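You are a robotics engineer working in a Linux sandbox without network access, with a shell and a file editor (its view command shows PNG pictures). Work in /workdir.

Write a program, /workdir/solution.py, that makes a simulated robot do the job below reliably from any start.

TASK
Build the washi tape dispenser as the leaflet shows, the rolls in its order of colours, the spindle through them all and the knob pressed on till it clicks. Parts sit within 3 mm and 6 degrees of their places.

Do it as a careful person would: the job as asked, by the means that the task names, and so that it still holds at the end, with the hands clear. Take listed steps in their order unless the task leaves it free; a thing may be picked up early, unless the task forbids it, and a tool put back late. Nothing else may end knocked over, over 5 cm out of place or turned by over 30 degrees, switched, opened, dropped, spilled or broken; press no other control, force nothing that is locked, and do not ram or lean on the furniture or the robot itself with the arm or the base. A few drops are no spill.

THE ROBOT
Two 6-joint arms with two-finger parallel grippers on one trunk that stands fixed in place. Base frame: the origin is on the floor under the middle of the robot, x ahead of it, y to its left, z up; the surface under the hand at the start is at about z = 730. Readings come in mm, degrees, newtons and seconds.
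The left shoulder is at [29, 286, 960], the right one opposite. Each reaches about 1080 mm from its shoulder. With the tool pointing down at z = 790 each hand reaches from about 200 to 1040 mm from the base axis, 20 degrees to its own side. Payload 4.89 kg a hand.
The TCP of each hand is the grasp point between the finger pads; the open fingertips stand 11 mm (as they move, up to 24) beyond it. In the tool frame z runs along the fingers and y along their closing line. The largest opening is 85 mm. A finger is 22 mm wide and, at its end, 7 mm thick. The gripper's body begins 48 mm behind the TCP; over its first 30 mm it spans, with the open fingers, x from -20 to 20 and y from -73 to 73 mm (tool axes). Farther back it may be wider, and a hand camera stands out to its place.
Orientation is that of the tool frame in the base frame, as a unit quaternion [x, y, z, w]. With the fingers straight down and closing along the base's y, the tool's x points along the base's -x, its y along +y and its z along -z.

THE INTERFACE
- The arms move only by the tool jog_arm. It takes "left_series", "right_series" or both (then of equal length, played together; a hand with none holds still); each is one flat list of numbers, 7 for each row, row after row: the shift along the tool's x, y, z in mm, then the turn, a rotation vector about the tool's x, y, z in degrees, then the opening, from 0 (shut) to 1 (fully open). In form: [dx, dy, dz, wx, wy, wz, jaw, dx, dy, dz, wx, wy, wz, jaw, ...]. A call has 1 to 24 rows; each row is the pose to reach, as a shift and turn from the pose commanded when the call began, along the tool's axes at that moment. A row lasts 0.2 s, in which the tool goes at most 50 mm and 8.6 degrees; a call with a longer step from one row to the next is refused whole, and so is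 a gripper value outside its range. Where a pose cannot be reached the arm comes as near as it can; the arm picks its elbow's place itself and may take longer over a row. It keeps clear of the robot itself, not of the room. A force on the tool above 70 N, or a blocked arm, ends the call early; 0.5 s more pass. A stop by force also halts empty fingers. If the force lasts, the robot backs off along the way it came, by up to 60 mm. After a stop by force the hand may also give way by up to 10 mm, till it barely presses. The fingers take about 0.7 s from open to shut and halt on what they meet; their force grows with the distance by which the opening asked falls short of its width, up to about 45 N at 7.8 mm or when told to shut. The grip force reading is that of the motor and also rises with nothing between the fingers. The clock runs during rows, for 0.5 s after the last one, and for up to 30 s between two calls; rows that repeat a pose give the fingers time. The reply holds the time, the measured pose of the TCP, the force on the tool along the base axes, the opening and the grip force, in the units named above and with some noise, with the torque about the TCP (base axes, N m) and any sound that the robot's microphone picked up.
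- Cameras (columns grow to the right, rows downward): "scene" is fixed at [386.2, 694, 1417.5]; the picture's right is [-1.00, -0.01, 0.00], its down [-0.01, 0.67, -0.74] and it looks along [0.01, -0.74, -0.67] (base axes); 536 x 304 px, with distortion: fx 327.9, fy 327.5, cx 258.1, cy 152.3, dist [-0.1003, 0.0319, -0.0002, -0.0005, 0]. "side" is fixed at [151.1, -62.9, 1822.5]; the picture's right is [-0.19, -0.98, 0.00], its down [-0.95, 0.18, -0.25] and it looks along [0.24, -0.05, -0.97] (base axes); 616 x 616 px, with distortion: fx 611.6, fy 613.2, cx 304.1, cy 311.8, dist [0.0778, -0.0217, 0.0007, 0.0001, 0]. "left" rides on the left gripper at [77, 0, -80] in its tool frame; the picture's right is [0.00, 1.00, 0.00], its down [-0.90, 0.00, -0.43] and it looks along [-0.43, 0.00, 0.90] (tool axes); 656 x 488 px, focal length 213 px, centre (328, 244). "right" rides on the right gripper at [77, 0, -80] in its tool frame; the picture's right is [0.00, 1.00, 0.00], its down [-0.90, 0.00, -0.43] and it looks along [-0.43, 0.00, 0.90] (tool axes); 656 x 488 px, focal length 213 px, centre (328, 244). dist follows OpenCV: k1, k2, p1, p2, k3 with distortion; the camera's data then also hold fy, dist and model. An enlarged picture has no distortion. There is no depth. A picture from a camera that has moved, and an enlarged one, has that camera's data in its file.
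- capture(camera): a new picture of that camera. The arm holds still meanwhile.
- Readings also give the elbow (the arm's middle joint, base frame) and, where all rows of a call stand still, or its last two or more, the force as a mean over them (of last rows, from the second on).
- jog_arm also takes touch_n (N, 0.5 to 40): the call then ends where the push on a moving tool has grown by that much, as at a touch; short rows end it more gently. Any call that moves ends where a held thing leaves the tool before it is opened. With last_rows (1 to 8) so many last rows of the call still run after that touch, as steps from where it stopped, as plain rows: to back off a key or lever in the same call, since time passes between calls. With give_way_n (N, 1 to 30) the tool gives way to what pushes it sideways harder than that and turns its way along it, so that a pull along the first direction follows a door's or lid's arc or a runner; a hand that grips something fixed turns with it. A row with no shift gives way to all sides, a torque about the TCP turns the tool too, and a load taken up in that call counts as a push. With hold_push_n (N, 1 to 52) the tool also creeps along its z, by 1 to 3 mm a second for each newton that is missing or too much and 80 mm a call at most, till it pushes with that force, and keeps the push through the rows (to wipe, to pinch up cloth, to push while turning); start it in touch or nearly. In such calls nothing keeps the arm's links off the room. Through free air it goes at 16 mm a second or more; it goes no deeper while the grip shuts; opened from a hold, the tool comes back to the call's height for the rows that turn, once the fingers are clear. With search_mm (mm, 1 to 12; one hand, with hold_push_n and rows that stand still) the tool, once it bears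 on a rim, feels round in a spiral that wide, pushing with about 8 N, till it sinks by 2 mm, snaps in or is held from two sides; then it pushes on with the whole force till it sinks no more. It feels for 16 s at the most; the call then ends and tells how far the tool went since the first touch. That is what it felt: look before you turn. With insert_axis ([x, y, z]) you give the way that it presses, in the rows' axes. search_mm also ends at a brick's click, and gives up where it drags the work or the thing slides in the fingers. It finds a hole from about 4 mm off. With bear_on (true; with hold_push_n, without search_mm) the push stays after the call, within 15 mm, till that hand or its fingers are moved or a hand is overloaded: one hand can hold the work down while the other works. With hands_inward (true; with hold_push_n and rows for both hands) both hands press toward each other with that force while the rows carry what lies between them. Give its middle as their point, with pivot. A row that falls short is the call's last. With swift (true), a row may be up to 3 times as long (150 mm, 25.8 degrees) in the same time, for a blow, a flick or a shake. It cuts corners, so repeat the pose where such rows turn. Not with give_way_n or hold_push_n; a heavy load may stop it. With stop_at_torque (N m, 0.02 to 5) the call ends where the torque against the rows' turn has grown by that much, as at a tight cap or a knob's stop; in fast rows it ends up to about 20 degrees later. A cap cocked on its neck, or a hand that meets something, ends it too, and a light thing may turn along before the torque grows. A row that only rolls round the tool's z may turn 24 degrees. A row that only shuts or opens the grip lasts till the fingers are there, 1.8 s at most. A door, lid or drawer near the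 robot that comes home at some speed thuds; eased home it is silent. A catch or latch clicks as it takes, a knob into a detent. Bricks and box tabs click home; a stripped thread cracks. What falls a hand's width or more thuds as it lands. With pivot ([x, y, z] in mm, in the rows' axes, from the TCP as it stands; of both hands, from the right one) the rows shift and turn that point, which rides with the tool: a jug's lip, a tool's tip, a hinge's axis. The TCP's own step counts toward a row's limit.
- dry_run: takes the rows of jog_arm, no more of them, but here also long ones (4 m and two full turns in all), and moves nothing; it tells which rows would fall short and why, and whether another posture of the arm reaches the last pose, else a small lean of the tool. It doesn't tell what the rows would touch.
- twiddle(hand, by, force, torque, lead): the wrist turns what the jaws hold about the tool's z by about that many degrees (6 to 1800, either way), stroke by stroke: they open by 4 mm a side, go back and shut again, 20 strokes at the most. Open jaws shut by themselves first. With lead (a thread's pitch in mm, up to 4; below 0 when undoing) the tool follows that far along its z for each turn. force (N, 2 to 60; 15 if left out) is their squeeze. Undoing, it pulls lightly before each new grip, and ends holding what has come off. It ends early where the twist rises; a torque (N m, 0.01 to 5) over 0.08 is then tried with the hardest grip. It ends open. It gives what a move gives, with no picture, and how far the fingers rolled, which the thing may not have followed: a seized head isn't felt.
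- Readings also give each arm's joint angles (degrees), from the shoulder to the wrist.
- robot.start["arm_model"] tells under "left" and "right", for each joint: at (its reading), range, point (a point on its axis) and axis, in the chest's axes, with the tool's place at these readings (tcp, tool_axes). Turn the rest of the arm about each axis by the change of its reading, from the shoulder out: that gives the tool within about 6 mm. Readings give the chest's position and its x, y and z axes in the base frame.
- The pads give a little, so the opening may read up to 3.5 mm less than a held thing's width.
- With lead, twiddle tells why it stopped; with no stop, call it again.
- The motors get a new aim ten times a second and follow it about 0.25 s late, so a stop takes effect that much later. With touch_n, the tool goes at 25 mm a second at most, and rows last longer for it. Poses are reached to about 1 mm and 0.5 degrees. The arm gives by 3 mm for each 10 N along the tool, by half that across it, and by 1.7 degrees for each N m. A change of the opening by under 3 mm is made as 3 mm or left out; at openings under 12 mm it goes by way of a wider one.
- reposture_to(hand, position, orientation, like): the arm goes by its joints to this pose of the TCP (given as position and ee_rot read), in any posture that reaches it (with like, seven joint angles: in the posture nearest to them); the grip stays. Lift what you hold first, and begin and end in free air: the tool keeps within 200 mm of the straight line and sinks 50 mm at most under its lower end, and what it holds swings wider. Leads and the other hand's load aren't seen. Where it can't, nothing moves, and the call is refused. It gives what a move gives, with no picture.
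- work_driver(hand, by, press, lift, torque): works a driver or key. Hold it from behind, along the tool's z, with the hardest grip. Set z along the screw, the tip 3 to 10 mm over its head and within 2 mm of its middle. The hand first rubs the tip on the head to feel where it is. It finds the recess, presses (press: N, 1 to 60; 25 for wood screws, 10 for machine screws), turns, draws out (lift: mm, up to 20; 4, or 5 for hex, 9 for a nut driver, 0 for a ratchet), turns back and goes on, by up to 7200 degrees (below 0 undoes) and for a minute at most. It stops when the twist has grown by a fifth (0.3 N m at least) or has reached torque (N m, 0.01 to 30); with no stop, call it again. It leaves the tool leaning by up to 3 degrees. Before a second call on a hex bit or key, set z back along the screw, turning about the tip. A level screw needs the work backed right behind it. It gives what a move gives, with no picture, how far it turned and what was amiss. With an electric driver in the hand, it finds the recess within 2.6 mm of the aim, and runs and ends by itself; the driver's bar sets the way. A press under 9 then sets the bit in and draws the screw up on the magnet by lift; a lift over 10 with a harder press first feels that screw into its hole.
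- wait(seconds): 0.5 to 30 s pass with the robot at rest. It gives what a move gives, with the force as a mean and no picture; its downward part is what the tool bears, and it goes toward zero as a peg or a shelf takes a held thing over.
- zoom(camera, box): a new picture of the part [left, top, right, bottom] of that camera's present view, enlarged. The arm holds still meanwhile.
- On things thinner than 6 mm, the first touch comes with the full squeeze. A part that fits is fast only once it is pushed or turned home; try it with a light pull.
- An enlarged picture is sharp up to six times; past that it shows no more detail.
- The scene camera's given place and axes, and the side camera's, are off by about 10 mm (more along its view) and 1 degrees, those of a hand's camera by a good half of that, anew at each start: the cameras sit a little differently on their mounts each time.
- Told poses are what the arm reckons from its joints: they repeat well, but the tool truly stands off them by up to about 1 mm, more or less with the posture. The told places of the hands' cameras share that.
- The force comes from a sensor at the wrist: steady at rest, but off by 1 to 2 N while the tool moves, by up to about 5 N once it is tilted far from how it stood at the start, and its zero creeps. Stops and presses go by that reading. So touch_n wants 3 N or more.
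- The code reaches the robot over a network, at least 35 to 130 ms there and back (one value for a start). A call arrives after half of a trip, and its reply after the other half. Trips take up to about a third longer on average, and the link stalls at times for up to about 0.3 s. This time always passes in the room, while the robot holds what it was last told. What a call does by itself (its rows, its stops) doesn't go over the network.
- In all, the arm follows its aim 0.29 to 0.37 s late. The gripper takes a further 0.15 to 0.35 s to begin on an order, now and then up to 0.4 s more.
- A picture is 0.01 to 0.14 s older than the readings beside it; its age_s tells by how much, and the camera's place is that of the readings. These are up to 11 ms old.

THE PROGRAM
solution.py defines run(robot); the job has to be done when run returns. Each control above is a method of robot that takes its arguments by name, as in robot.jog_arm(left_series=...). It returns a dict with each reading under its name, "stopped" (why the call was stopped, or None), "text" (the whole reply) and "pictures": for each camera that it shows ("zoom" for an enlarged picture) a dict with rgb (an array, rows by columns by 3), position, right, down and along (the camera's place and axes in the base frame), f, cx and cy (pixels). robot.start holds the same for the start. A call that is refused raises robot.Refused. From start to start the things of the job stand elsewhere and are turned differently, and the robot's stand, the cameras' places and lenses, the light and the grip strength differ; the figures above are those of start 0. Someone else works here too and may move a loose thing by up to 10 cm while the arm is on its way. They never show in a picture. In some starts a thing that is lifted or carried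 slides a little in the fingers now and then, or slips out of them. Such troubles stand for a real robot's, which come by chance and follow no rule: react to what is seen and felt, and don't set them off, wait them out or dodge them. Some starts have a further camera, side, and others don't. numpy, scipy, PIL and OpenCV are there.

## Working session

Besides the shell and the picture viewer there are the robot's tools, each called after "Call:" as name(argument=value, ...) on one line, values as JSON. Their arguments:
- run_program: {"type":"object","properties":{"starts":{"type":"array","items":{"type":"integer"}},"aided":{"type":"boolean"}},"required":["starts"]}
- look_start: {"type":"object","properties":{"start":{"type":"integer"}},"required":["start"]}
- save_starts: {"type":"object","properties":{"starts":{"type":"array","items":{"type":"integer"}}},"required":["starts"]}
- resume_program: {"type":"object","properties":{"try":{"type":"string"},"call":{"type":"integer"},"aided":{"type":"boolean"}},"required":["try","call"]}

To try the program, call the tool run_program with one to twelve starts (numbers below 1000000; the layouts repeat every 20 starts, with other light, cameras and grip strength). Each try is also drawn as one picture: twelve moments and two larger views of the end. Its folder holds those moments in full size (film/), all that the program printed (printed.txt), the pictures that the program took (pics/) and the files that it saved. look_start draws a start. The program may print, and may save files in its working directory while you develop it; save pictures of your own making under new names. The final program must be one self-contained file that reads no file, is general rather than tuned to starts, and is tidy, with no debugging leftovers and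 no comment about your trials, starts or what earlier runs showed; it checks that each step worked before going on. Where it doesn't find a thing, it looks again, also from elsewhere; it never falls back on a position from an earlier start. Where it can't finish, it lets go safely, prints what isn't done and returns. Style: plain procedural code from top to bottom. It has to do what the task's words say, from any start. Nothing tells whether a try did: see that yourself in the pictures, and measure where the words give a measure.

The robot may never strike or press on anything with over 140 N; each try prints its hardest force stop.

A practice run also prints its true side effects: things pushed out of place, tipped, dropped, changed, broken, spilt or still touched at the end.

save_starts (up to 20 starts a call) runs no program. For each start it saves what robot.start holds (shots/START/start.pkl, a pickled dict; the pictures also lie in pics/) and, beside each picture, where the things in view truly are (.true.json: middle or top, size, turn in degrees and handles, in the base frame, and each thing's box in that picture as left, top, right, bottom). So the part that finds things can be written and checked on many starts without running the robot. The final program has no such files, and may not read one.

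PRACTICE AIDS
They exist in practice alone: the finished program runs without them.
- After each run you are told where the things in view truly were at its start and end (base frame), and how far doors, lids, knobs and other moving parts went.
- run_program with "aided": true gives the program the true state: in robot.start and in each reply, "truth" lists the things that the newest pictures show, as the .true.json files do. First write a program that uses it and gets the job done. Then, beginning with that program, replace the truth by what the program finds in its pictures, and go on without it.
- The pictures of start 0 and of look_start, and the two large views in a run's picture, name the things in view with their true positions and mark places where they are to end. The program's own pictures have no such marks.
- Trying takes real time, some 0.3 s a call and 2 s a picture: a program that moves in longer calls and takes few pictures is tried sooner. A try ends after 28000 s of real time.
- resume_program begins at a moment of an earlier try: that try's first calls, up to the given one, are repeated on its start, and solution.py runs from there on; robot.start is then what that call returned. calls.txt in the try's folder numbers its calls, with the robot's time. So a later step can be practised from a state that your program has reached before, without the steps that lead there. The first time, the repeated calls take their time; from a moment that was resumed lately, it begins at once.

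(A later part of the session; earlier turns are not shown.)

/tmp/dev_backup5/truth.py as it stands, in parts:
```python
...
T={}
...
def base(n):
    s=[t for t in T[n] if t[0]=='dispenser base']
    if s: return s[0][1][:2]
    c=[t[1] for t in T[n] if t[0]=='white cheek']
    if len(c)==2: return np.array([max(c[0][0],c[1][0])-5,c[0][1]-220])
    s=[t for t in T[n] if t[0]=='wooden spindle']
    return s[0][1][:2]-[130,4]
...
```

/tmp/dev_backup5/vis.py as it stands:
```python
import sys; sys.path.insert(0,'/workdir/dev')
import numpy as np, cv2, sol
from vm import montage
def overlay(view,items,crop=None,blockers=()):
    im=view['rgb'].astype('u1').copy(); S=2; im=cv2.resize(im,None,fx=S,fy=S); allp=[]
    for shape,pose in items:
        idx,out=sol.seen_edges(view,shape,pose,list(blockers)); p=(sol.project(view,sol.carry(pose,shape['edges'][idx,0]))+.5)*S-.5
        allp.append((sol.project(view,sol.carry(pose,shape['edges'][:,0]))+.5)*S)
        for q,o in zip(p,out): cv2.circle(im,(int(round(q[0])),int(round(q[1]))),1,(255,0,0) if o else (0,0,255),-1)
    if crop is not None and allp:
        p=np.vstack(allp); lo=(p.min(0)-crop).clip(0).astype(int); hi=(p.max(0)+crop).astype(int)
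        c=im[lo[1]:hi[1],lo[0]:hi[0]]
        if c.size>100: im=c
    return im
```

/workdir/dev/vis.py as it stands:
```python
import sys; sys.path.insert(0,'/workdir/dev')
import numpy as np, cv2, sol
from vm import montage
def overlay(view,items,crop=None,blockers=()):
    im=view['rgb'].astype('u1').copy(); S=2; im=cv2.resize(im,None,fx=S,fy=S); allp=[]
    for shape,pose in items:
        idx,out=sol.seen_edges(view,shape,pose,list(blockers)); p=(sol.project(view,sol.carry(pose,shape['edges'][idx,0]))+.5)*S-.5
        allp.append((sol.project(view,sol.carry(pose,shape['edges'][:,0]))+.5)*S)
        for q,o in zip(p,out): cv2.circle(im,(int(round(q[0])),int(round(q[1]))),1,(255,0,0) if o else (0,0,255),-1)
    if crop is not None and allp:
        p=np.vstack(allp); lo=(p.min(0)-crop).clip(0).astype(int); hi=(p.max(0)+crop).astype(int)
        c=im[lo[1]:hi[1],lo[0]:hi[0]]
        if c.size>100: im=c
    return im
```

```bash
cd /workdir/dev; cat p3_camera.py p4_fit.py p5_board.py
```

```text
# ---------------------------------------------------------------- pictures

FRAME = np.array([656, 488])
MAT_COLOUR = np.array([82.0, 127.0, 113.0])
COLOURS = {  # red, green and blue in full light; then windows: hue, its half width, least and most saturation, least value
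    'mat': [(0, 0, 0), (161, 11, 0.12, 0.48, 0.15)],
    'white': [(0, 0, 0), (0, 190, -1, 0.14, 0.3)],
    'wood': [(0.80, 0.70, 0.53), (37, 13, 0.16, 0.52, 0.15)],
    'brown': [(0, 0, 0), (17, 12, 0.17, 0.6, 0.12)],
    'gold': [(0.95, 0.82, 0.40), (48, 13, 0.3, 1.1, 0.15), (70, 26, 0.1, 0.6, 0.85)],
    'red': [(0.90, 0.51, 0.49), (2, 13, 0.28, 0.8, 0.2)],
    'pink': [(0.92, 0.69, 0.67), (3, 18, 0.12, 0.42, 0.3)],
    'orange': [(0.90, 0.57, 0.33), (25, 10, 0.44, 1.1, 0.25)],
    'yellow': [(0.92, 0.79, 0.33), (48, 10, 0.46, 1.1, 0.25)],
    'green': [(0.60, 0.80, 0.56), (104, 28, 0.18, 0.8, 0.2)],
    'teal': [(0, 0, 0), (180, 11, 0.42, 1.1, 0.15)],
    'blue': [(0.41, 0.57, 0.80), (215, 18, 0.27, 1.1, 0.2)],
    'purple': [(0.71, 0.63, 0.87), (262, 26, 0.15, 0.8, 0.2)]}
LENS_CENTRE = np.array([77.0, 0.0, -80.0])
lens = {}         # hand -> its camera's pose in the tool frame, focal length and picture centre
shade = {}        # hand -> the colour of the mat in its camera


def camera_pose(picture):
    u, _, vt = np.linalg.svd(np.array([picture['right'], picture['down'], picture['along']]).T)
    pose = shift(*picture['position'])
    pose[:3, :3] = u @ vt
    return pose


def project(view, points):
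    local = (points - view['pose'][:3, 3]) @ view['pose'][:3, :3]
    return local[..., :2] / np.maximum(local[..., 2:], 1) * view['f'] + view['centre']


def balanced(view):
    """Adds the picture's colours as they would be in plain light, judged by the green of the mat.

    Once a camera's tint is known, only the brightness is judged anew.
    """
    image = cv2.GaussianBlur(view['rgb'].astype(np.float32), (0, 0), 0.7)
    pixels = image[::4, ::4].reshape(-1, 3) + 1
    tints = np.log(pixels[:, [0, 2]] / pixels[:, [1]])
    known = view['hand'] in shade
    colour = shade.get(view['hand'], MAT_COLOUR)
    for radius in [0.07] if known else [0.25, 0.15, 0.1, 0.07]:
        green = (length(tints - np.log(colour[[0, 2]] / colour[1])) < radius) & (pixels[:, 1] > 50)
        if green.mean() > 0.005:
            colour = colour * np.median(pixels[green, 1]) / colour[1] if known else np.median(pixels[green], 0)
    view['shade'], view['image'] = colour, image * (MAT_COLOUR / colour / 255).astype(np.float32)
    burnt = image > np.maximum(0.94 * np.percentile(pixels, 99.8, axis=0), 205)
    view['burnt'] = burnt & ~burnt.all(2, keepdims=True)
    view['likeness'] = {}
    return view


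def likeness(view, colour):
    """A picture that is 1 where a pixel has the colour and falls to 0 where it has not; overexposure is allowed for."""
    if colour not in view['likeness']:
        lit, *windows = COLOURS[colour]
        restored = np.maximum(view['image'], view['burnt'] * np.float32(lit))
        hue, saturation, value = cv2.split(cv2.cvtColor(restored, cv2.COLOR_RGB2HSV))
        margins = [np.minimum.reduce([(width - np.abs((hue - middle + 180) % 360 - 180)) / 6, (saturation - low) / 0.06,
                                      (high - saturation) / 0.08, (value - dark) / 0.1])
                   for middle, width, low, high, dark in windows]
        view['likeness'][colour] = np.clip(np.max(margins, 0) + 0.5, 0, 1)
    return view['likeness'][colour]


def sample(image, pixels):
    grid = pixels.reshape(len(pixels), -1, 2).astype(np.float32)
    return cv2.remap(image, grid, None, cv2.INTER_LINEAR).reshape(pixels.shape[:-1] + image.shape[2:])


def photo(hand, points=None):
    """A picture of a hand's camera, enlarged on the given points."""
    if points is None:
        picture = robot.capture(camera=hand)['pictures'][hand]
        lens[hand] = dict(pose=inverse(tool(hand)) @ camera_pose(picture), f=picture['f'],
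                          centre=np.array([picture['cx'], picture['cy']]))
    else:
        pixels = project(dict(lens[hand], pose=tool(hand) @ lens[hand]['pose'] @ mount[hand]), points)
        low, high = pixels.min(0).clip(0, FRAME), pixels.max(0).clip(0, FRAME)
        size = FRAME * np.clip(((high - low) / FRAME).max(), 0.18, 1)
        corner = ((low + high - size) / 2).clip(0, FRAME - size)
        picture = robot.zoom(camera=hand, box=[int(v) for v in np.r_[corner, corner + size].round()])['pictures']['zoom']
    told = camera_pose(picture)
    view = dict(rgb=picture['rgb'], told=told, pose=told @ mount[hand], f=picture['f'], hand=hand, tool=tool(hand),
                centre=np.array([picture['cx'], picture['cy']]) - 0.5, width=reading[hand + '_width'])
    return balanced(view)


def around(point, radius, height=0.0):
    return point + np.array(list(itertools.product((-radius, radius), (-radius, radius), (-height, height))))


def view_from_above(hand, point, height, yaws=(0, 45, -45, 90, -90)):
    """Brings a hand's camera as nearly over a point as the arm and the leaflet allow. Tells whether it could."""
    outward = point - [60, 420 * SIDE[hand], point[2]]
    options = []
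    for yaw, aside in itertools.product(yaws, np.arange(-5, 6) * 0.1 * height):
        eye = point + UP * height + aside * outward / length(outward)
        pose = shift(*eye) @ down(yaw) @ shift(0.15 * height) @ shift(*-LENS_CENTRE)
        x, _, z = carry(inverse(pose), point) - LENS_CENTRE
        if -0.5 < x / z < 0.2 and clearance(swept_points(hand, [pose]))[0] > 12:
            options.append((abs(aside) + 2 * effort(hand, pose), pose))
    return any(travel(hand, pose) for _, pose in sorted(options, key=lambda option: option[0])[:8])


# ---------------------------------------------------------------- fitting shapes to pictures

RAY_STEPS = np.r_[1:12:1.0, 12:40:2.0, 40:150:4.0]


def in_sight(view, points, blockers):
    """Which points lie in the picture with nothing between them and the camera."""
    pixels = project(view, points)
    seen = ((pixels > 4) & (pixels < np.array(view['rgb'].shape[1::-1]) - 5)).all(1)
    rays = view['pose'][:3, 3] - points
    steps = points[:, None] + rays[:, None] * np.minimum(RAY_STEPS / length(rays)[:, None], 0.9)[..., None]
    fingers = [(FINGER, view['tool'] @ pose, 85, 1.0) for pose in finger_poses(view['width'])]
    solids = [(shape['prisms'], pose, shape['radius'], -0.1) for shape, pose in blockers]
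    for prisms, pose, radius, margin in fingers + [(PALM['prisms'][:1], view['tool'], 110, 0)] + solids:
        near = (length(steps - pose[:3, 3]) < radius) & seen[:, None]
        seen[np.nonzero(near)[0][gap(prisms, carry(inverse(pose), steps[near])) < margin]] = False
    return seen


def thinned(mask, most):
    index = np.flatnonzero(mask)
    return index[np.random.default_rng(0).permutation(len(index))[:most]]


def facing(shape, normals, sight, least=0.0):
    """Which faces show their colour to the camera. The sides of the shiny bar only mirror what is around."""
    return ((normals * sight).sum(1) > least * length(sight)) & ((normals[:, 2] > 0.4) | (shape is not SHAPES['bar']))


def seen_edges(view, shape, pose, blockers):
    """The edge samples in sight, and which of them outline a patch of one colour."""
    point = carry(pose, shape['edges'][:, 0])
    first, second = (shape['edges'][:, i] @ pose[:3, :3].T for i in (2, 3))
    sight = view['pose'][:3, 3] - point
    facing_first, facing_second = facing(shape, first, sight), facing(shape, second, sight)
    outline = np.where(shape['seam'], facing_second, facing_first != facing_second)
    crease = facing_first & facing_second & ((first * second).sum(1) < 0.85)
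    index = thinned(outline | crease, 700)
    index = index[in_sight(view, (point + 0.4 * (first + second))[index], blockers + [(shape, pose)])]
    return index, outline[index]


def edge_lines(view, shape, pose, index):
    """For edge samples: the pixel, the outward normal in the picture and the pixels to a millimetre."""
    edges = shape['edges'][index]
    point = carry(pose, edges[:, 0])
    pixel = project(view, point)
    along = project(view, point + edges[:, 1] @ pose[:3, :3].T) - pixel
    normal = along[:, ::-1] * [1, -1] / (length(along)[:, None] + 1e-9)
    outward = np.where(shape['seam'][index, None], edges[:, 2], edges[:, 2] + edges[:, 3])
    normal *= np.sign(((project(view, point + outward @ pose[:3, :3].T) - pixel) * normal).sum(1))[:, None]
    return pixel, normal, view['f'] / carry(inverse(view['pose']), point)[:, 2].clip(20)


def profiles(image, pixel, normal, offsets):
    lines = pixel[:, None] + offsets[..., None] * normal[:, None]
    return sum(sample(image, lines + k * normal[:, None, ::-1] * [1, -1]) for k in (-1.5, 0, 1.5)) / 3


def edge_offsets(view, shape, pose, index, reach, by_colour):
    """Searches across each edge sample for the edge in the picture. Gives the offset in mm and its strength."""
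    pixel, normal, scale = edge_lines(view, shape, pose, index)
    step = max(0.4 / np.median(scale), reach / 14)
    blur = max(1.0 / np.median(scale), 0.9 * by_colour) / step
    count = int(reach / step + 2.5 * blur) + 1
    offsets = np.arange(-count, count + 1) * step
    if by_colour:
        level = np.zeros((len(index), len(offsets)))
        for colour in set(shape['edge_colours'][index]):
            own = shape['edge_colours'][index] == colour
            level[own] = profiles(likeness(view, colour), pixel[own], normal[own], offsets * scale[own, None])
        strength = (-2.5 * blur * gaussian_filter1d(level, blur, axis=1, order=1, mode='nearest')).clip(0)
    else:
        level = np.sqrt(profiles(view['image'], pixel, normal, offsets * scale[:, None]))
        strength = length(2.5 * blur * gaussian_filter1d(level, blur, axis=1, order=1, mode='nearest'))
        strength = strength / (strength + 0.06)
    before, middle, after = strength[:, :-2], strength[:, 1:-1], strength[:, 2:]
    peaks = middle * (middle > before) * (middle >= after) * np.exp(-(offsets[1:-1] / reach) ** 2)
    best = np.arange(len(index)), peaks.argmax(1)
    bend = np.minimum(before[best] - 2 * middle[best] + after[best], -1e-9)
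    found = offsets[1:-1][best[1]] + step * (0.5 * (before[best] - after[best]) / bend).clip(-0.5, 0.5)
    return found, middle[best] * (peaks[best] > 0), normal, scale


def fit(views, shape, guess, doubt, reaches, blockers=(), frame=None):
    """Moves a shape from a guess onto its edges in the pictures.

    doubt is how far it may be off along and about the axes of frame (its own, if left out).
    reaches are the search widths, round by round; the wide rounds go by colour, the narrow ones by contrast.
    """
    frame = placed(guess if frame is None else frame, guess[:3, 3])
    doubt, change, sights = np.maximum(doubt, 1e-3), np.zeros(6), None

    def posed(step):
        return frame @ twist(step) @ inverse(frame) @ guess

    for count, reach in enumerate(reaches):
        pose, by_colour = posed(change), reach > 1.5
        if count % 2 == 0:
            sights = [seen_edges(view, shape, pose, list(blockers)) for view in views]
        slopes, offsets, weights = [], [], []
        for view, (index, outline) in zip(views, sights):
            index = index[outline] if by_colour else index
            if len(index) > 5:
                found, strength, normal, scale = edge_offsets(view, shape, pose, index, reach, by_colour)
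                moved = [project(view, carry(posed(change + 0.1 * unit), shape['edges'][index, 0]))
                         for unit in np.r_[np.zeros((1, 6)), np.eye(6)]]
                slopes.append(((np.array(moved[1:]) - moved[0]) * normal).sum(2).T / scale[:, None] / 0.1)
                offsets.append(found)
                weights.append(strength ** 2)
        if not slopes:
            break
        slopes, offsets, weights, step = np.vstack(slopes), np.hstack(offsets), np.hstack(weights), np.zeros(6)
        for tolerance in reach * np.array([1, 0.6, 0.35, 0.25, 0.2]):
            weight = weights / (1 + ((offsets - slopes @ step) / tolerance) ** 2) ** 2 / (1.0 if by_colour else 0.5) ** 2 / 4
            step = np.linalg.solve(slopes.T * weight @ slopes + np.diag(doubt ** -2.0),
                                   slopes.T @ (weight * offsets) - change / doubt ** 2)
        change += step
    return posed(change)


def painted(view, shape, pose, blockers):
    """The share of a shape's faces in sight that show the right colour."""
    point, normal = carry(pose, shape['faces'][:, 0]), shape['faces'][:, 1] @ pose[:3, :3].T
    index = thinned(facing(shape, normal, view['pose'][:3, 3] - point, 0.2), 400)
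    index = index[in_sight(view, (point + 0.5 * normal)[index], list(blockers) + [(shape, pose)])]
    pixels, colours = project(view, point[index]), shape['face_colours'][index]
    total = sum(sample(likeness(view, colour), pixels[colours == colour]).sum() for colour in set(colours))
    return total / len(index) if len(index) >= 10 else 0.0


def agreement(view, shape, pose, blockers=()):
    """How well a pose matches a picture, from 0 to 1: the share of right colours times that of edges found."""
    index, outline = seen_edges(view, shape, pose, list(blockers))
    if outline.sum() < 10:
        return 0.0
    found, strength, _, scale = edge_offsets(view, shape, pose, index[outline], 1.2, False)
    edged = np.mean((2 * strength).clip(0, 1) * np.exp(-(found / np.maximum(0.8, 1.2 / scale)) ** 2))
    return painted(view, shape, pose, blockers) * edged


# ---------------------------------------------------------------- the board and the cameras


def on_plane(view, pixels, height):
    """Where the lines of sight through pixels meet a level plane."""
    rays = np.c_[(pixels - view['centre']) / view['f'], np.ones(len(pixels))] @ view['pose'][:3, :3].T
    return view['pose'][:3, 3] + rays * (height - view['pose'][2, 3]) / rays[:, 2:]


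def from_above(view, image, xs, ys, height):
    """The picture redrawn on a level plane, with x down the rows and y along them, and where it is valid."""
    points = np.dstack([*np.meshgrid(xs, ys, indexing='ij'), np.full((len(xs), len(ys)), height)])
    pixels = project(view, points).astype(np.float32)
    valid = ((pixels > 0) & (pixels < np.array(image.shape[1::-1]) - 1)).all(-1)
    return sample(image, pixels), valid & (carry(inverse(view['pose']), points)[..., 2] > 1)


def stencil(outlines, yaw, cell, size):
    """Outlines drawn filled around the middle of a square, as from_above would show them."""
    mask = np.zeros((size, size), np.uint8)
    for outline in outlines:
        points = np.array(outline) @ turn('z', yaw)[:2, :2].T
        cv2.fillConvexPoly(mask, np.round((points[:, ::-1] / cell + size // 2) * 16).astype(np.int32), 1, shift=4)
    return mask.astype(np.float32)


def find_board(views):
    """The pose of the board, roughly, from the outline of its mat and the wooden base on it."""
    cell = 5.0
    xs, ys = np.arange(0, 1300, cell), np.arange(-900, 900, cell)
    mat, table, wood = (np.max([np.multiply(*from_above(view, likeness(view, colour), xs, ys, height)) for view in views], 0)
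                        for colour, height in (('mat', MAT_Z), ('white', MAT_Z), ('wood', MAT_Z + 17)))
    (x0, y0), (x1, y1) = MAT_CENTRE - MAT_HALF, MAT_CENTRE + MAT_HALF
    best = 0, None
    for yaw in range(-24, 25, 3):
        inside, wider, base = (stencil([outline], yaw, cell, 211) for outline in (
            box(x0, x1, y0, y1), box(x0 - 30, x1 + 30, y0 - 30, y1 + 30), box(-52, 52, -100, 100)))
        score = sum(cv2.filter2D(image, -1, mask, borderType=cv2.BORDER_CONSTANT) for image, mask in (
            (mat - table * (1 - mat), 2 * inside - wider), (wood - mat, 4 * base))) / inside.sum()
        row, column = np.unravel_index(score.argmax(), score.shape)
        if score.max() > best[0]:
            best = score.max(), shift(xs[row], ys[column], MAT_Z) @ turn('z', yaw)
    return best[1] if best[0] > 0.55 else None


def grid_marks(view, board):
    """Points on the mat's printed lines with the lines' normals, and the pixels where the picture shows them."""
    nodes = np.array(list(itertools.product(range(-110, 151, 20), range(-230, 231, 20), [0])), float)
    points = np.vstack([nodes + [0, 10, 0], nodes + [10, 0, 0]])
    normals = np.repeat([[1.0, 0, 0], [0, 1.0, 0]], len(nodes), 0)
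    offsets = np.arange(-7, 7.01, 0.2)
    lines = points[:, None] + offsets[:, None] * normals[:, None]
    strips = [project(view, carry(board, lines + k * np.cross(normals, UP)[:, None])) for k in (-4, -2, 0, 2, 4)]
    level = sum(sample(view['image'], strip).mean(-1) for strip in strips) / 5
    ridge = (gaussian_filter1d(level, 2, axis=1) - gaussian_filter1d(level, 7, axis=1))[:, 10:-10]
    green = np.mean([sample(likeness(view, 'mat'), strip).mean(1) for strip in strips], 0) > 0.85
    near = length(carry(board, points) - view['pose'][:3, 3]) < 1.6 * view['f']
    good = green & near & (ridge.max(1) > 0.008)
    seen = points + offsets[10:-10][ridge.argmax(1), None] * normals
    return points[good], normals[good], project(view, carry(board, seen[good]))


def solve_mount(views, boards):
    """How a hand's camera truly sits, and where the board is, from the mat's grid in several pictures."""
    marks = [grid_marks(view, board) for view, board in zip(views, boards)]

    def posed(values):
        return shift(*values[:2]) @ where['board'] @ turn('z', values[2]), twist(values[3:])

    def misfit(values):
        board, correction = posed(values)
        errors = [((carry(inverse(board), on_plane(dict(view, pose=view['told'] @ correction), pixels, MAT_Z)) - points)
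                   * normals).sum(1) for view, (points, normals, pixels) in zip(views, marks)]
        return np.hstack(errors + [0.02 * values[3:6], 0.3 * values[6:]])

    values = least_squares(misfit, np.zeros(9), loss='soft_l1', f_scale=1.0).x
    values = least_squares(misfit, values, loss='cauchy', f_scale=0.4).x
    errors = np.abs(misfit(values))
    return *posed(values), len(errors) > 150 and np.median(errors) < 0.5


def board_in(view):
    """The board's pose as one picture shows it through a camera that is not yet corrected."""
    poses = [fit([view], SHAPES['board'], where['board'] @ shift(x, y), [20, 20, 8, 0.4, 0.4, 4], [20, 12, 6, 3, 1.5, 1.2, 1])
             for x, y in ((0, 0), (8, 8), (8, -8), (-8, 8), (-8, -8))]
    return max(poses, key=lambda pose: agreement(view, SHAPES['board'], pose))


def calibrate(hand):
    """Finds how a hand's camera sits, and with it the board's exact place."""
    make_room(hand)
    views, boards = [], []
    for height in (200, 240):
        for y, yaw in ((120 * SIDE[hand], 0), (0, 90 * SIDE[hand]), (-120 * SIDE[hand], 0), (0, -90 * SIDE[hand])):
            if view_from_above(hand, on_board(-10, y), height, [yaw]):
                views.append(photo(hand))
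                boards.append(board_in(views[-1]))
        if len(views) > 2:
            board, correction, fitted = solve_mount(views, boards)
            print('cal', hand, len(views), fitted, untwist(board).round(1), untwist(correction).round(1))  # DBG
            if fitted:
                where['board'], mount[hand] = board, correction
                shade[hand] = np.median([view['shade'] for view in views], 0)
                return
    raise Trouble('the %s camera does not show the mat clearly' % hand)


def get_bearings():
    """Finds the board from high up, then corrects both hand cameras on its mat."""
    for hand in SIDE:
        aim[hand], opening[hand], mount[hand] = tool(hand), 85, np.eye(4)
        move(hand, raised(aim[hand], max(0, 1090 - aim[hand][2, 3])))
    views = []
    for x, y in ((400, 250), (600, 200), (450, 380)):
        for hand in sorted(SIDE, key=lambda hand: SIDE[hand] * aim[hand][1, 3]):
            move(hand, shift(x, y * SIDE[hand], 1170) @ down(0, -15))
        views += [photo(hand) for hand in SIDE]
        board = find_board(views)
        if board is not None:
            where['board'] = where['base'] = board
            for hand in ('right', 'left'):
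                calibrate(hand)
            where['base'] = where['board']
            return True
    raise Trouble('the board is nowhere to be seen')
```

```bash
cd /workdir/dev; cat p6_find.py; cat dbg.py; cat build.py; cat rp.py
```

```text
# ---------------------------------------------------------------- finding parts

CELL = 2.0
RESTS = {  # how a part can lie: its turn, the height of its origin, and the yaws to try
    'roll': [(np.eye(4), 7.5, [0]), (turn('x', 90), 21.5, range(0, 180, 15))],
    'knob': [(np.eye(4), 8, [0]), (turn('x', 90), 17, range(0, 180, 15))],
    'rail': [(np.eye(4), 6, range(0, 180, 3))],
    'spindle': [(turn('x', -90), 17, range(0, 360, 5))],
    'cheek': [(np.eye(4), 33.5, range(0, 180, 6)), (turn('x', 90), 4, range(0, 360, 12))]}
WIDE, NARROW = [6, 4, 2.5, 1.5, 1.2, 1], [1.5, 1.2, 1, 1]


def others(name):
    """The shapes and poses of everything else that may hide a part."""
    things = [(shape_of(other), pose) for other, pose in where.items() if other not in (name, 'board')]
    return things + [(shape_of(held), tool(hand) @ grip) for hand, (held, grip) in load.items() if held != name]


def footprints(shape, rest):
    """For each colour of a shape, where it shows from straight above."""
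    span = np.arange(-1, 1.001, 1 / (shape['radius'] // CELL + 8)) * (shape['radius'] // CELL + 8) * CELL
    grid = carry(inverse(rest), np.stack(np.meshgrid(span, span, np.arange(-34, 25, 3.0), indexing='ij'), -1))
    masks = {}
    for piece in shape['prisms']:
        masks[piece['colour']] = masks.get(piece['colour'], 0) | (gap([piece], grid) < 0).any(2)
    return {colour: mask.astype(np.uint8) for colour, mask in masks.items()}


def guesses(view, name, centre, reach):
    """The likeliest poses of a part in an area, from the pattern of its colours."""
    shape, found = shape_of(name), []
    xs, ys = (np.arange(c - r - shape['radius'], c + r + shape['radius'], CELL) for c, r in zip(centre, reach))
    for rest, height, yaws in RESTS[kind(name)]:
        masks = footprints(shape, rest)
        main = max(masks, key=lambda colour: masks[colour].sum())
        border = cv2.dilate(masks[main], np.ones((11, 11))) - cv2.dilate(masks[main], np.ones((5, 5)))
        kernels = {colour: mask / mask.sum() * (1.0 if colour == main else 0.3) for colour, mask in masks.items()}
        kernels[main] = kernels[main] - 0.8 * border / border.sum()
        maps = {colour: np.multiply(*from_above(view, likeness(view, colour), xs, ys, MAT_Z + height + 4)) for colour in masks}
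        size = len(border)
        scores = np.array([sum(cv2.filter2D(maps[colour], -1, cv2.warpAffine(
            kernel, cv2.getRotationMatrix2D((size // 2, size // 2), yaw, 1), (size, size)), borderType=cv2.BORDER_CONSTANT)
            for colour, kernel in kernels.items()) for yaw in yaws])
        best = scores.max(0)
        if main == 'white':
            best *= floor_height(np.dstack([*np.meshgrid(xs, ys, indexing='ij'), 0 * best]) + 0.0) == MAT_Z
        for _ in range(3):
            row, column = np.unravel_index(best.argmax(), best.shape)
            point = np.array([xs[row], ys[column], 0])
            pose = shift(*point + UP * (floor_height(point) + height)) @ turn('z', yaws[scores[:, row, column].argmax()]) @ rest
            found.append((best[row, column], pose))
            cv2.circle(best, (column, row), int(shape['radius'] / CELL / 2) + 5, 0, -1)
    holders = [where['board'] @ shift(x, 220, 33.5) @ turn('z', 90) for x in (5, -75) if kind(name) == 'cheek']
    holders = [pose for pose in holders if (np.abs(pose[:2, 3] - centre) < reach).all()]
    return holders + [pose for score, pose in sorted(found, key=lambda item: -item[0])[:4] if score > 0.2]


def match(views, name, pose):
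    return np.mean([agreement(view, shape_of(name), pose, others(name)) for view in views])


def variants(name, pose):
    """Other ways in which a part may lie that look much the same from above."""
    if kind(name) == 'rail':
        return [pose @ turn('y', angle) for angle in (30, -30, 60, -60, 90)]
    if kind(name) in ('roll', 'knob') or name in handled:
        return [placed(turn('z', yaw) @ turn('x', 18) @ turn('z', -yaw) @ pose, pose[:3, 3]) for yaw in range(0, 360, 60)]
    return []


def refine(views, name, guess, thorough=True):
    """The pose of a part at rest near a guess, and how well it matches."""
    shape, blockers = shape_of(name), others(name)
    tilt = 2 if kind(name) in ('cheek', 'spindle') and name not in handled else 8
    trials = [(guess, [4, 4, 0.5, 0.3, 0.3, 6], WIDE), (guess, [1.5, 1.5, 1, 1, 1, 1], NARROW),
              (guess, [5, 5, 5, tilt, tilt, 6], [10] + WIDE)]
    fits = [fit(views, shape, start, doubt, reaches, blockers, np.eye(4)) for start, doubt, reaches in trials]
    scores = [match(views, name, pose) * weight for pose, weight in zip(fits, (1, 1, 0.96))]
    if thorough and (max(scores) < 0.8 or kind(name) == 'rail'):
        for start in variants(name, fits[np.argmax(scores)]):
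            fits.append(fit(views, shape, start, [4, 4, 4, tilt, tilt, 4], WIDE[1:], blockers, np.eye(4)))
            scores.append(match(views, name, fits[-1]) * 0.92)
    return fits[np.argmax(scores)], max(scores)


def plausibility(name, pose):
    """Less than 1 for a rare way of lying, and for a place that proved wrong, is taken up or is in mid-air."""
    if name in handled and near_seat(name, pose):
        return 1.0
    room = clearance(carry(pose, shape_of(name)['faces'][::7, :1]), [name])
    wrong = any(name == other and length(pose[:3, 3] - place[:3, 3]) < 25 for other, place in mistaken)
    twin = any(length(pose[:3, 3] - where[other][:3, 3]) < 12 for other in ORDER if other in where and other != name)
    if name in handled:
        odd = 0.75 ** (room.min() > 5 and pose[2, 3] > fallen(name, pose)[2, 3] + 3)
    else:
        rare = room.min() > 5 if kind(name) == 'cheek' else kind(name) in ('roll', 'knob') and abs(pose[2, 2]) < 0.6
        odd = 0.6 ** rare * 0.6 ** (np.mean(room < -1) > 0.04)
    return odd * 0.7 ** wrong * 0.3 ** twin


def lifted(view, pose, height):
    """The pose that looks the same in a picture but lies higher."""
    sight = view['pose'][:3, 3] - pose[:3, 3]
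    return shift(*sight * height / sight[2]) @ pose


def seek(view, name, centre, reach):
    """The best match for a part in an area. One that has been picked up may have fallen onto the dispenser."""
    found = [(None, 0.0)]
    for guess in guesses(view, name, centre, reach):
        beside = np.abs(carry(inverse(where['base']), guess[:3, 3])[:2]) - [50, 98]
        for height in (0, 18, 36, 54) if name in handled and beside.max() < 25 else [0]:
            pose, score = refine([view], name, lifted(view, guess, height), thorough=False)
            found.append((pose, score * plausibility(name, pose)))
        if max(score for _, score in found) > 0.6:
            break
    return max(found, key=lambda item: item[1])


def usual_hand(name):
    return 'right' if kind(name) in ('roll', 'spindle') else 'left'


def hands_for(name, point):
    """Both hands, the one that is better placed for a part first."""
    usual = 'left' if name in ROLLS and near_seat(name, shift(*point)) else usual_hand(name)
    above = shift(*point + 60 * UP) @ down()
    return sorted(SIDE, key=lambda hand: awkwardness(hand, above) + 150 * (hand != usual))


def look_down(hands, point, height, yaws=(0, 45, -45, 90, -90)):
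    """Brings the camera of the first hand that can get there over a point."""
    for hand in hands:
        make_room(hand)
        if view_from_above(hand, point, height, yaws):
            return hand
    raise Trouble('neither hand can look there')


def focus(name):
    """The middle and the radius of what there is to see of a part: of a spindle that is in, only the head."""
    if name == 'spindle' and near_seat(name, where[name]):
        return carry(where[name], [0, 0, -90]), 25
    return where[name][:3, 3], shape_of(name)['radius']


def close_look(hand, name):
    point, radius = focus(name)
    return photo(hand, around(point, radius + 30, 10))


def survey():
    """Notes where the loose parts lie, from three pictures along the board."""
    views = {y: photo(look_down([hand, OTHER[hand]], on_board(-40, y), 310, [0]))
             for hand, y in (('left', 270), ('left', 0), ('right', -270))}
    for name in sorted(ORDER, key=lambda name: -shape_of(name)['radius']):
        pose, score = max((seek(view, name, on_board(20, y)[:2], (220, 230)) for y, view in views.items()), key=lambda item: item[1])
        print('  survey', name, round(score, 2), None if pose is None else pose[:3, 3].round())  # DBG
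        if score > 0.15:
            where[name] = pose


def confirm(name, least):
    """Looks closely at the place where a part is thought to be. Gives the picture, or None if it is not there."""
    point, _ = focus(name)
    view = close_look(look_down(hands_for(name, point), point, 200), name)
    starts = [where[name]]
    if name in handled and not near_seat(name, where[name]):
        starts.append(seek(view, name, point[:2], (40, 40))[0])
    found = [refine([view], name, start) for start in starts if start is not None]
    where[name], score = max(((pose, score * plausibility(name, pose)) for pose, score in found), key=lambda item: item[1])
    note('confirm', name, where[name], score)  # DBG
    if score > least:
        return view
    del where[name]


def locate(name):
    """Finds a part, wherever it has got to, and gives a close picture of it."""
    stations = [on_board(x, y) for x in (-60, 70) for y in (0, 260, -260)] + [on_board(0, 450), on_board(0, -430)]
    if name in where:
        last = np.r_[where[name][:2, 3], MAT_Z]
        stations = [last] + sorted(stations, key=lambda point: length(point - last))
        if view := confirm(name, 0.3 if near_seat(name, where[name]) else 0.4):
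            return view
    for point in stations:
        view = photo(look_down(hands_for(name, point), point, 290))
        pose, score = seek(view, name, point[:2], (220, 230))
        if score > 0.12:
            where[name] = pose
            if view := confirm(name, 0.35):
                return view
    raise Trouble('the %s is nowhere to be seen' % name)




# ==== development wrapper ====
import pickle as _pk, traceback as _tb, sys as _sys
_run = run
FAULTS, SEED = {}, 0
TRUTH, VIEWS, EVENTS = {}, [], []
class _Rec:
    def __init__(s, r):
        s.r = r; s.start = r.start; s.Refused = r.Refused; s.log = [('start', {}, s.pack(r.start))]
        s.busy, s.drops, s.rng = False, [], np.random.default_rng(int(abs(sum(r.start['left_position'])) * 10) + SEED)
    def pack(s, rep):
        return {k: v for k, v in rep.items() if k != 'pictures'}
    def __getattr__(s, name):
        def call(**kw):
            keys = [k for k in kw if k.endswith('_series')]
            hand = keys[0][:-7] if name == 'jog_arm' and len(kw) == 1 else None
            if hand in load and len(kw[keys[0]]) >= 21 and not s.busy:
                part = load[hand][0]
                if s.drops.count(part) < 1 and s.rng.random() < FAULTS.get(kind(part), 0):
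                    s.busy = True; s.drops.append(part); rows = kw[keys[0]]; jaw = rows[-1]
                    s.jog_arm(**{keys[0]: rows[:7 * s.rng.integers(1, len(rows) // 7 + 1)]})
                    s.jog_arm(**{keys[0]: [0.0] * 6 + [min(1, (reading[hand + '_width'] + 12) / 85)]})
                    rep = s.jog_arm(**{keys[0]: ([0.0] * 6 + [jaw]) * 4}); s.busy = False
                    print('DROP', part, rep[hand + '_position'], 'c%d' % (len(s.log) - 1))
                    return dict(rep, stopped='dropped')
            try: rep = getattr(s.r, name)(**kw)
            except s.r.Refused as e:
                s.log.append((name, kw, {'refused': str(e)})); raise
            s.log.append((name, kw, s.pack(rep)))
            text = rep.get('text', '')
            if rep.get('time', 0) - s.start['time'] > 1900 or 'the hardest at' in text: raise SystemError('watchdog ' + text[-300:])
            if name == 'jog_arm':
                odd = [l for l in text.split('\n') if not l.startswith(('left_', 'right_', 'time', 'chest')) and 'as much as was asked' not in l and 'joints allow' not in l and 'so far' not in l]
                if odd: print('   >> call', len(s.log) - 1, [l[:150] for l in odd])
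            if 'truth' in rep: TRUTH.update({t['name'] + (str(round(t['centre'][0] / 40)) + str(round(t['centre'][1] / 40)) if 'cheek' in t['name'] else ''): t for t in rep['truth']})
            return rep
        return call
def note(tag, name, pose, score):
    key = {'rail': 'wooden back rail', 'bar': 'gold front bar'}.get(name, name.split()[-1])
    T = [t for n, t in TRUTH.items() if (key + ' washi' in n if name in ROLLS else key in n and 'washi' not in n)]
    e = min((pose[:3, 3] - t['centre'] for t in T), key=length).round(1) if T else ''
    print(' ', tag, name, '%.2f' % score, pose[:3, 3].round(1), 'tilt %.0f' % angle_between(pose[:3, 2], UP), e, 't%.0f v%d c%d' % (reading['time'], len(VIEWS) - 1, len(robot.log) - 1))
np.set_printoptions(suppress=True, linewidth=200)
_photo = photo
def photo(hand, points=None):
    v = _photo(hand, points)
    f = _sys._getframe(1)
    VIEWS.append(dict({k: x for k, x in v.items() if k not in ('image', 'burnt', 'likeness', 'rgb')}, png=cv2.imencode('.png', v['rgb'])[1].tobytes(),
                      tag=f.f_code.co_name + '<' + f.f_back.f_code.co_name, call=len(robot.log) - 1,
                      state=_pk.dumps(dict(where=where, load=load, reading={k: x for k, x in reading.items() if k not in ('pictures', 'truth')}, aim=aim, opening=opening, mount=mount, lens=lens, shade=shade, handled=handled, heard=heard, unloaded=unloaded, done=done, failed=failed))))
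    return v
class _Tee:
    def __init__(s): s.f = open('trace.txt', 'w')
    def write(s, t): s.f.write(t)
    def flush(s): s.f.flush()
def run(r):
    rec = _Rec(r); out = _sys.stdout; _sys.stdout = _Tee()
    try: _run(rec)
    except Exception: print(_tb.format_exc()[-1500:])
    _sys.stdout.flush(); _sys.stdout = out
    print(''.join(l for l in open('trace.txt') if not l.startswith((' ', 'cal')))[-900:])
    _pk.dump(VIEWS, open('views.pkl', 'wb'))
    _pk.dump(rec.log, open('log.pkl', 'wb'))
import sys,glob,os
parts=sys.argv[1:] or sorted(glob.glob('/workdir/dev/p[0-9]_*.py'))
s=''.join(open(p).read() for p in parts)
clean=''.join(l for l in s.splitlines(True) if not l.rstrip().endswith('# DBG'))
compile(clean,'s','exec')
full=s+open('/workdir/dev/dbg.py').read()
if os.environ.get('RESUME'):
    import pickle,base64
    d,i=os.environ['RESUME'].split(':'); v=pickle.load(open('/workdir/runs/'+d+'/views.pkl','rb'))[int(i)]
    resume='''
import base64
def get_bearings():
    for k, x in _pk.loads(base64.b64decode(%r)).items():
        if k != 'reading': globals()[{'begun': 'handled'}.get(k, k)].update(x)
    for h in SIDE: aim[h] = tool(h)
    return True
SKIP = %r
def survey(): pass
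'''%(base64.b64encode(v['state']),list(pickle.loads(v['state'])['done']))
    print('resume at call',v['call']-1)
else: resume=''
resume+='\n'+os.environ.get('EXTRA','')+'\n'
open('/workdir/dev/sol.py','w').write(full)
s=clean if os.environ.get('FINAL') else full+resume
open('/workdir/solution.py','w').write(s); compile(s,'s','exec'); print(len(clean.split('\n')),'lines')
import sys; sys.path.insert(0,'/workdir/dev')
import pickle, glob, numpy as np, cv2, sol
from vis import overlay, montage
from sol import *
def rundir(r): return r if '/' in str(r) else sorted(glob.glob('/workdir/runs/*_start%s'%r))[-1]
def views(r): return pickle.load(open(rundir(r)+'/views.pkl','rb'))
def restore(v):
    st=pickle.loads(v['state'])
    for k,x in st.items():
        g=getattr(sol,{'begun':'handled'}.get(k,k)); g.clear(); g.update(x)
    v['rgb']=cv2.imdecode(np.frombuffer(v['png'],'u1'),1)
    return balanced(v)
def state_after(V,i):
    return pickle.loads(V[min(i+1,len(V)-1)]['state'])
if __name__=='__main__':
    V=views(sys.argv[1]); it=[]
    if len(sys.argv)==2: print(' '.join('%d:%s'%(i,v['tag'].split('<')[-1]) for i,v in enumerate(V))); sys.exit()
    for i in map(int,sys.argv[2:]):
        v=restore(V[i]); st=state_after(V,i)
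        items=[(shape_of(n),p) for n,p in st['where'].items() if n!='board']+[(shape_of(n),sol.tool(h)@g) for h,(n,g) in st['load'].items() if h in sol.load]
        it.append(('%d %s'%(i,v['tag']),overlay(v,items,blockers=items)))
    n=len(it); montage(it,min(n,2 if n<=4 else 3),1.2 if n<=2 else 1.0 if n<=4 else 0.75)
```

```bash
cd /workdir; tail -30 runs/021_start2/trace.txt | cut -c1-200; python3 dev/rp.py /workdir/runs/021_start2 81; python3 - <<'E'
import sys; sys.path.insert(0,'dev')
from truth import *
for n in range(20):
    b=base(n)
    out=[]
    for t in (T[n].items() if isinstance(T[n],dict) else T[n]):
        out.append(t)
    print(n,b,[o for o in out if 'bar' in str(o) or 'rail' in str(o)])
E
```

```text
  seated? rail [-0.3 -0.4 -1.4] [-0.8 -0.3  0.1]
  confirm bar 0.74 [543.6 443.6 737. ] tilt 59 [-0.4  0.6 -2. ] t759 v81 c498
759 s: no hand can get at the bar
  confirm bar 0.79 [543.6 443.9 736.9] tilt 59 [-0.4  0.9 -2.1] t761 v82 c501
761 s: no hand can get at the bar
  confirm bar 0.79 [543.5 443.5 736.8] tilt 59 [-0.5  0.5 -2.2] t763 v83 c504
763 s: no hand can get at the bar
  confirm bar 0.80 [543.6 443.6 736.7] tilt 59 [-0.4  0.6 -2.3] t764 v84 c507
764 s: no hand can get at the bar
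cal right 4 True [515.1  29.2 738.    0.    0.   -0.1] [ 1.3  3.7 -3.8  0.3  0.1  0.3]
cal left 4 True [514.4  30.2 738.    0.    0.   -0. ] [  3.8  -2.1 -12.5  -0.5   0.2  -0.2]
  confirm bar 0.49 [543.6 446.4 735.9] tilt 1 [-0.4  3.4 -3.1] t820 v95 c544
  hover bar 0.54 [543.6 445.7 731.7] tilt 4 [-0.4  2.7 -7.3] t823 v96 c547
823 s: no hand can get at the bar
  confirm bar 0.52 [542.1 443.1 730.7] tilt 34 [-1.9  0.1 -8.3] t826 v97 c550
826 s: no hand can get at the bar
  confirm bar 0.58 [542.2 443.3 730.7] tilt 34 [-1.8  0.3 -8.3] t828 v98 c553
828 s: no hand can get at the bar
  confirm bar 0.57 [542.1 443.2 730.6] tilt 34 [-1.9  0.2 -8.4] t830 v99 c556
830 s: no hand can get at the bar
  confirm bar 0.57 [542.  443.3 730.6] tilt 34 [-2.   0.3 -8.4] t832 v100 c559
832 s: no hand can get at the bar
  confirm bar 0.60 [542.3 443.3 730.6] tilt 34 [-1.7  0.3 -8.4] t834 v101 c562
834 s: no hand can get at the bar
  confirm bar 0.59 [542.1 443.5 730.5] tilt 34 [-1.9  0.5 -8.5] t835 v102 c565
835 s: no hand can get at the bar
  confirm bar 0.58 [542.  443.4 730.5] tilt 34 [-2.   0.4 -8.5] t837 v103 c568
837 s: no hand can get at the bar
Not done: bar
end 840.1
0 [ 365. -120.] [('gold front bar', array([250., 258., 744.]), -117.0, 0.0), ('wooden back rail', array([505., 125., 751.]), -90.0, 0.0)]
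1 [815.  30.] [('gold front bar', array([938., 229., 751.]), 125.0, 5.0), ('wooden back rail', array([773., 417., 744.]), -98.0, 0.0)]
2 [515.  30.] [('gold front bar', array([544., 443., 739.]), 177.0, 35.0), ('wooden back rail', array([669., 368., 748.]), -96.0, 4.0)]
3 [ 365. -170.] [('gold front bar', array([343., 224., 744.]), -19.0, 0.0), ('wooden back rail', array([517., 161., 744.]), 110.0, 0.0)]
4 [465. -20.] [('gold front bar', array([524., 219., 744.]), 95.0, 0.0), ('wooden back rail', array([577., 347., 746.]), 93.0, 4.0)]
5 [415.  30.] [('gold front bar', array([522., 355., 744.]), 168.0, 90.0), ('wooden back rail', array([359., 422., 744.]), -5.0, 0.0)]
6 [715.  30.] [('gold front bar', array([805., 275., 751.]), -90.0, 0.0), ('wooden back rail', array([770., 421., 744.]), 13.0, 0.0)]
7 [715.  30.] [('gold front bar', array([603., 265., 744.]), -87.0, 0.0), ('wooden back rail', array([888., 360., 746.]), 33.0, 11.0)]
8 [ 365. -170.] [('gold front bar', array([455., 215., 744.]), 164.0, 0.0), ('wooden back rail', array([505.,  75., 751.]), -90.0, 0.0)]
9 [365. -20.] [('gold front bar', array([287., 302., 744.]), 175.0, 0.0), ('wooden back rail', array([505., 225., 751.]), -90.0, 0.0)]
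10 [365.  30.] [('gold front bar', array([455., 275., 751.]), -90.0, 0.0), ('wooden back rail', array([334., 417., 744.]), 63.0, 0.0)]
11 [465. -70.] [('gold front bar', array([319., 111., 743.]), -68.0, 11.0), ('wooden back rail', array([530., 309., 744.]), -36.0, 0.0)]
12 [ 465. -170.] [('gold front bar', array([342., 202., 744.]), -87.0, 0.0), ('wooden back rail', array([494., 239., 743.]), 108.0, 5.0)]
13 [715. -70.] [('gold front bar', array([805., 175., 751.]), -90.0, 0.0), ('wooden back rail', array([873., 243., 750.]), 63.0, 14.0)]
14 [465. -70.] [('gold front bar', array([555., 175., 751.]), -90.0, 0.0), ('wooden back rail', array([617., 279., 748.]), 73.0, 4.0)]
15 [ 365. -120.] [('gold front bar', array([455., 125., 751.]), -90.0, 0.0), ('wooden back rail', array([505., 125., 751.]), -90.0, 0.0)]
16 [ 415. -170.] [('gold front bar', array([505.,  75., 751.]), -90.0, 0.0), ('wooden back rail', array([614., 142., 738.]), 88.0, 90.0)]
17 [415. -70.] [('gold front bar', array([517., 231., 751.]), 82.0, 0.0), ('wooden back rail', array([568., 192., 749.]), 95.0, 3.0)]
18 [ 465. -120.] [('gold front bar', array([523., 256., 744.]), -88.0, 0.0), ('wooden back rail', array([638., 163., 746.]), -12.0, 23.0)]
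19 [665. -20.] [('gold front bar', array([760., 235., 751.]), -80.0, 0.0), ('wooden back rail', array([805., 225., 751.]), -90.0, 0.0)]
```

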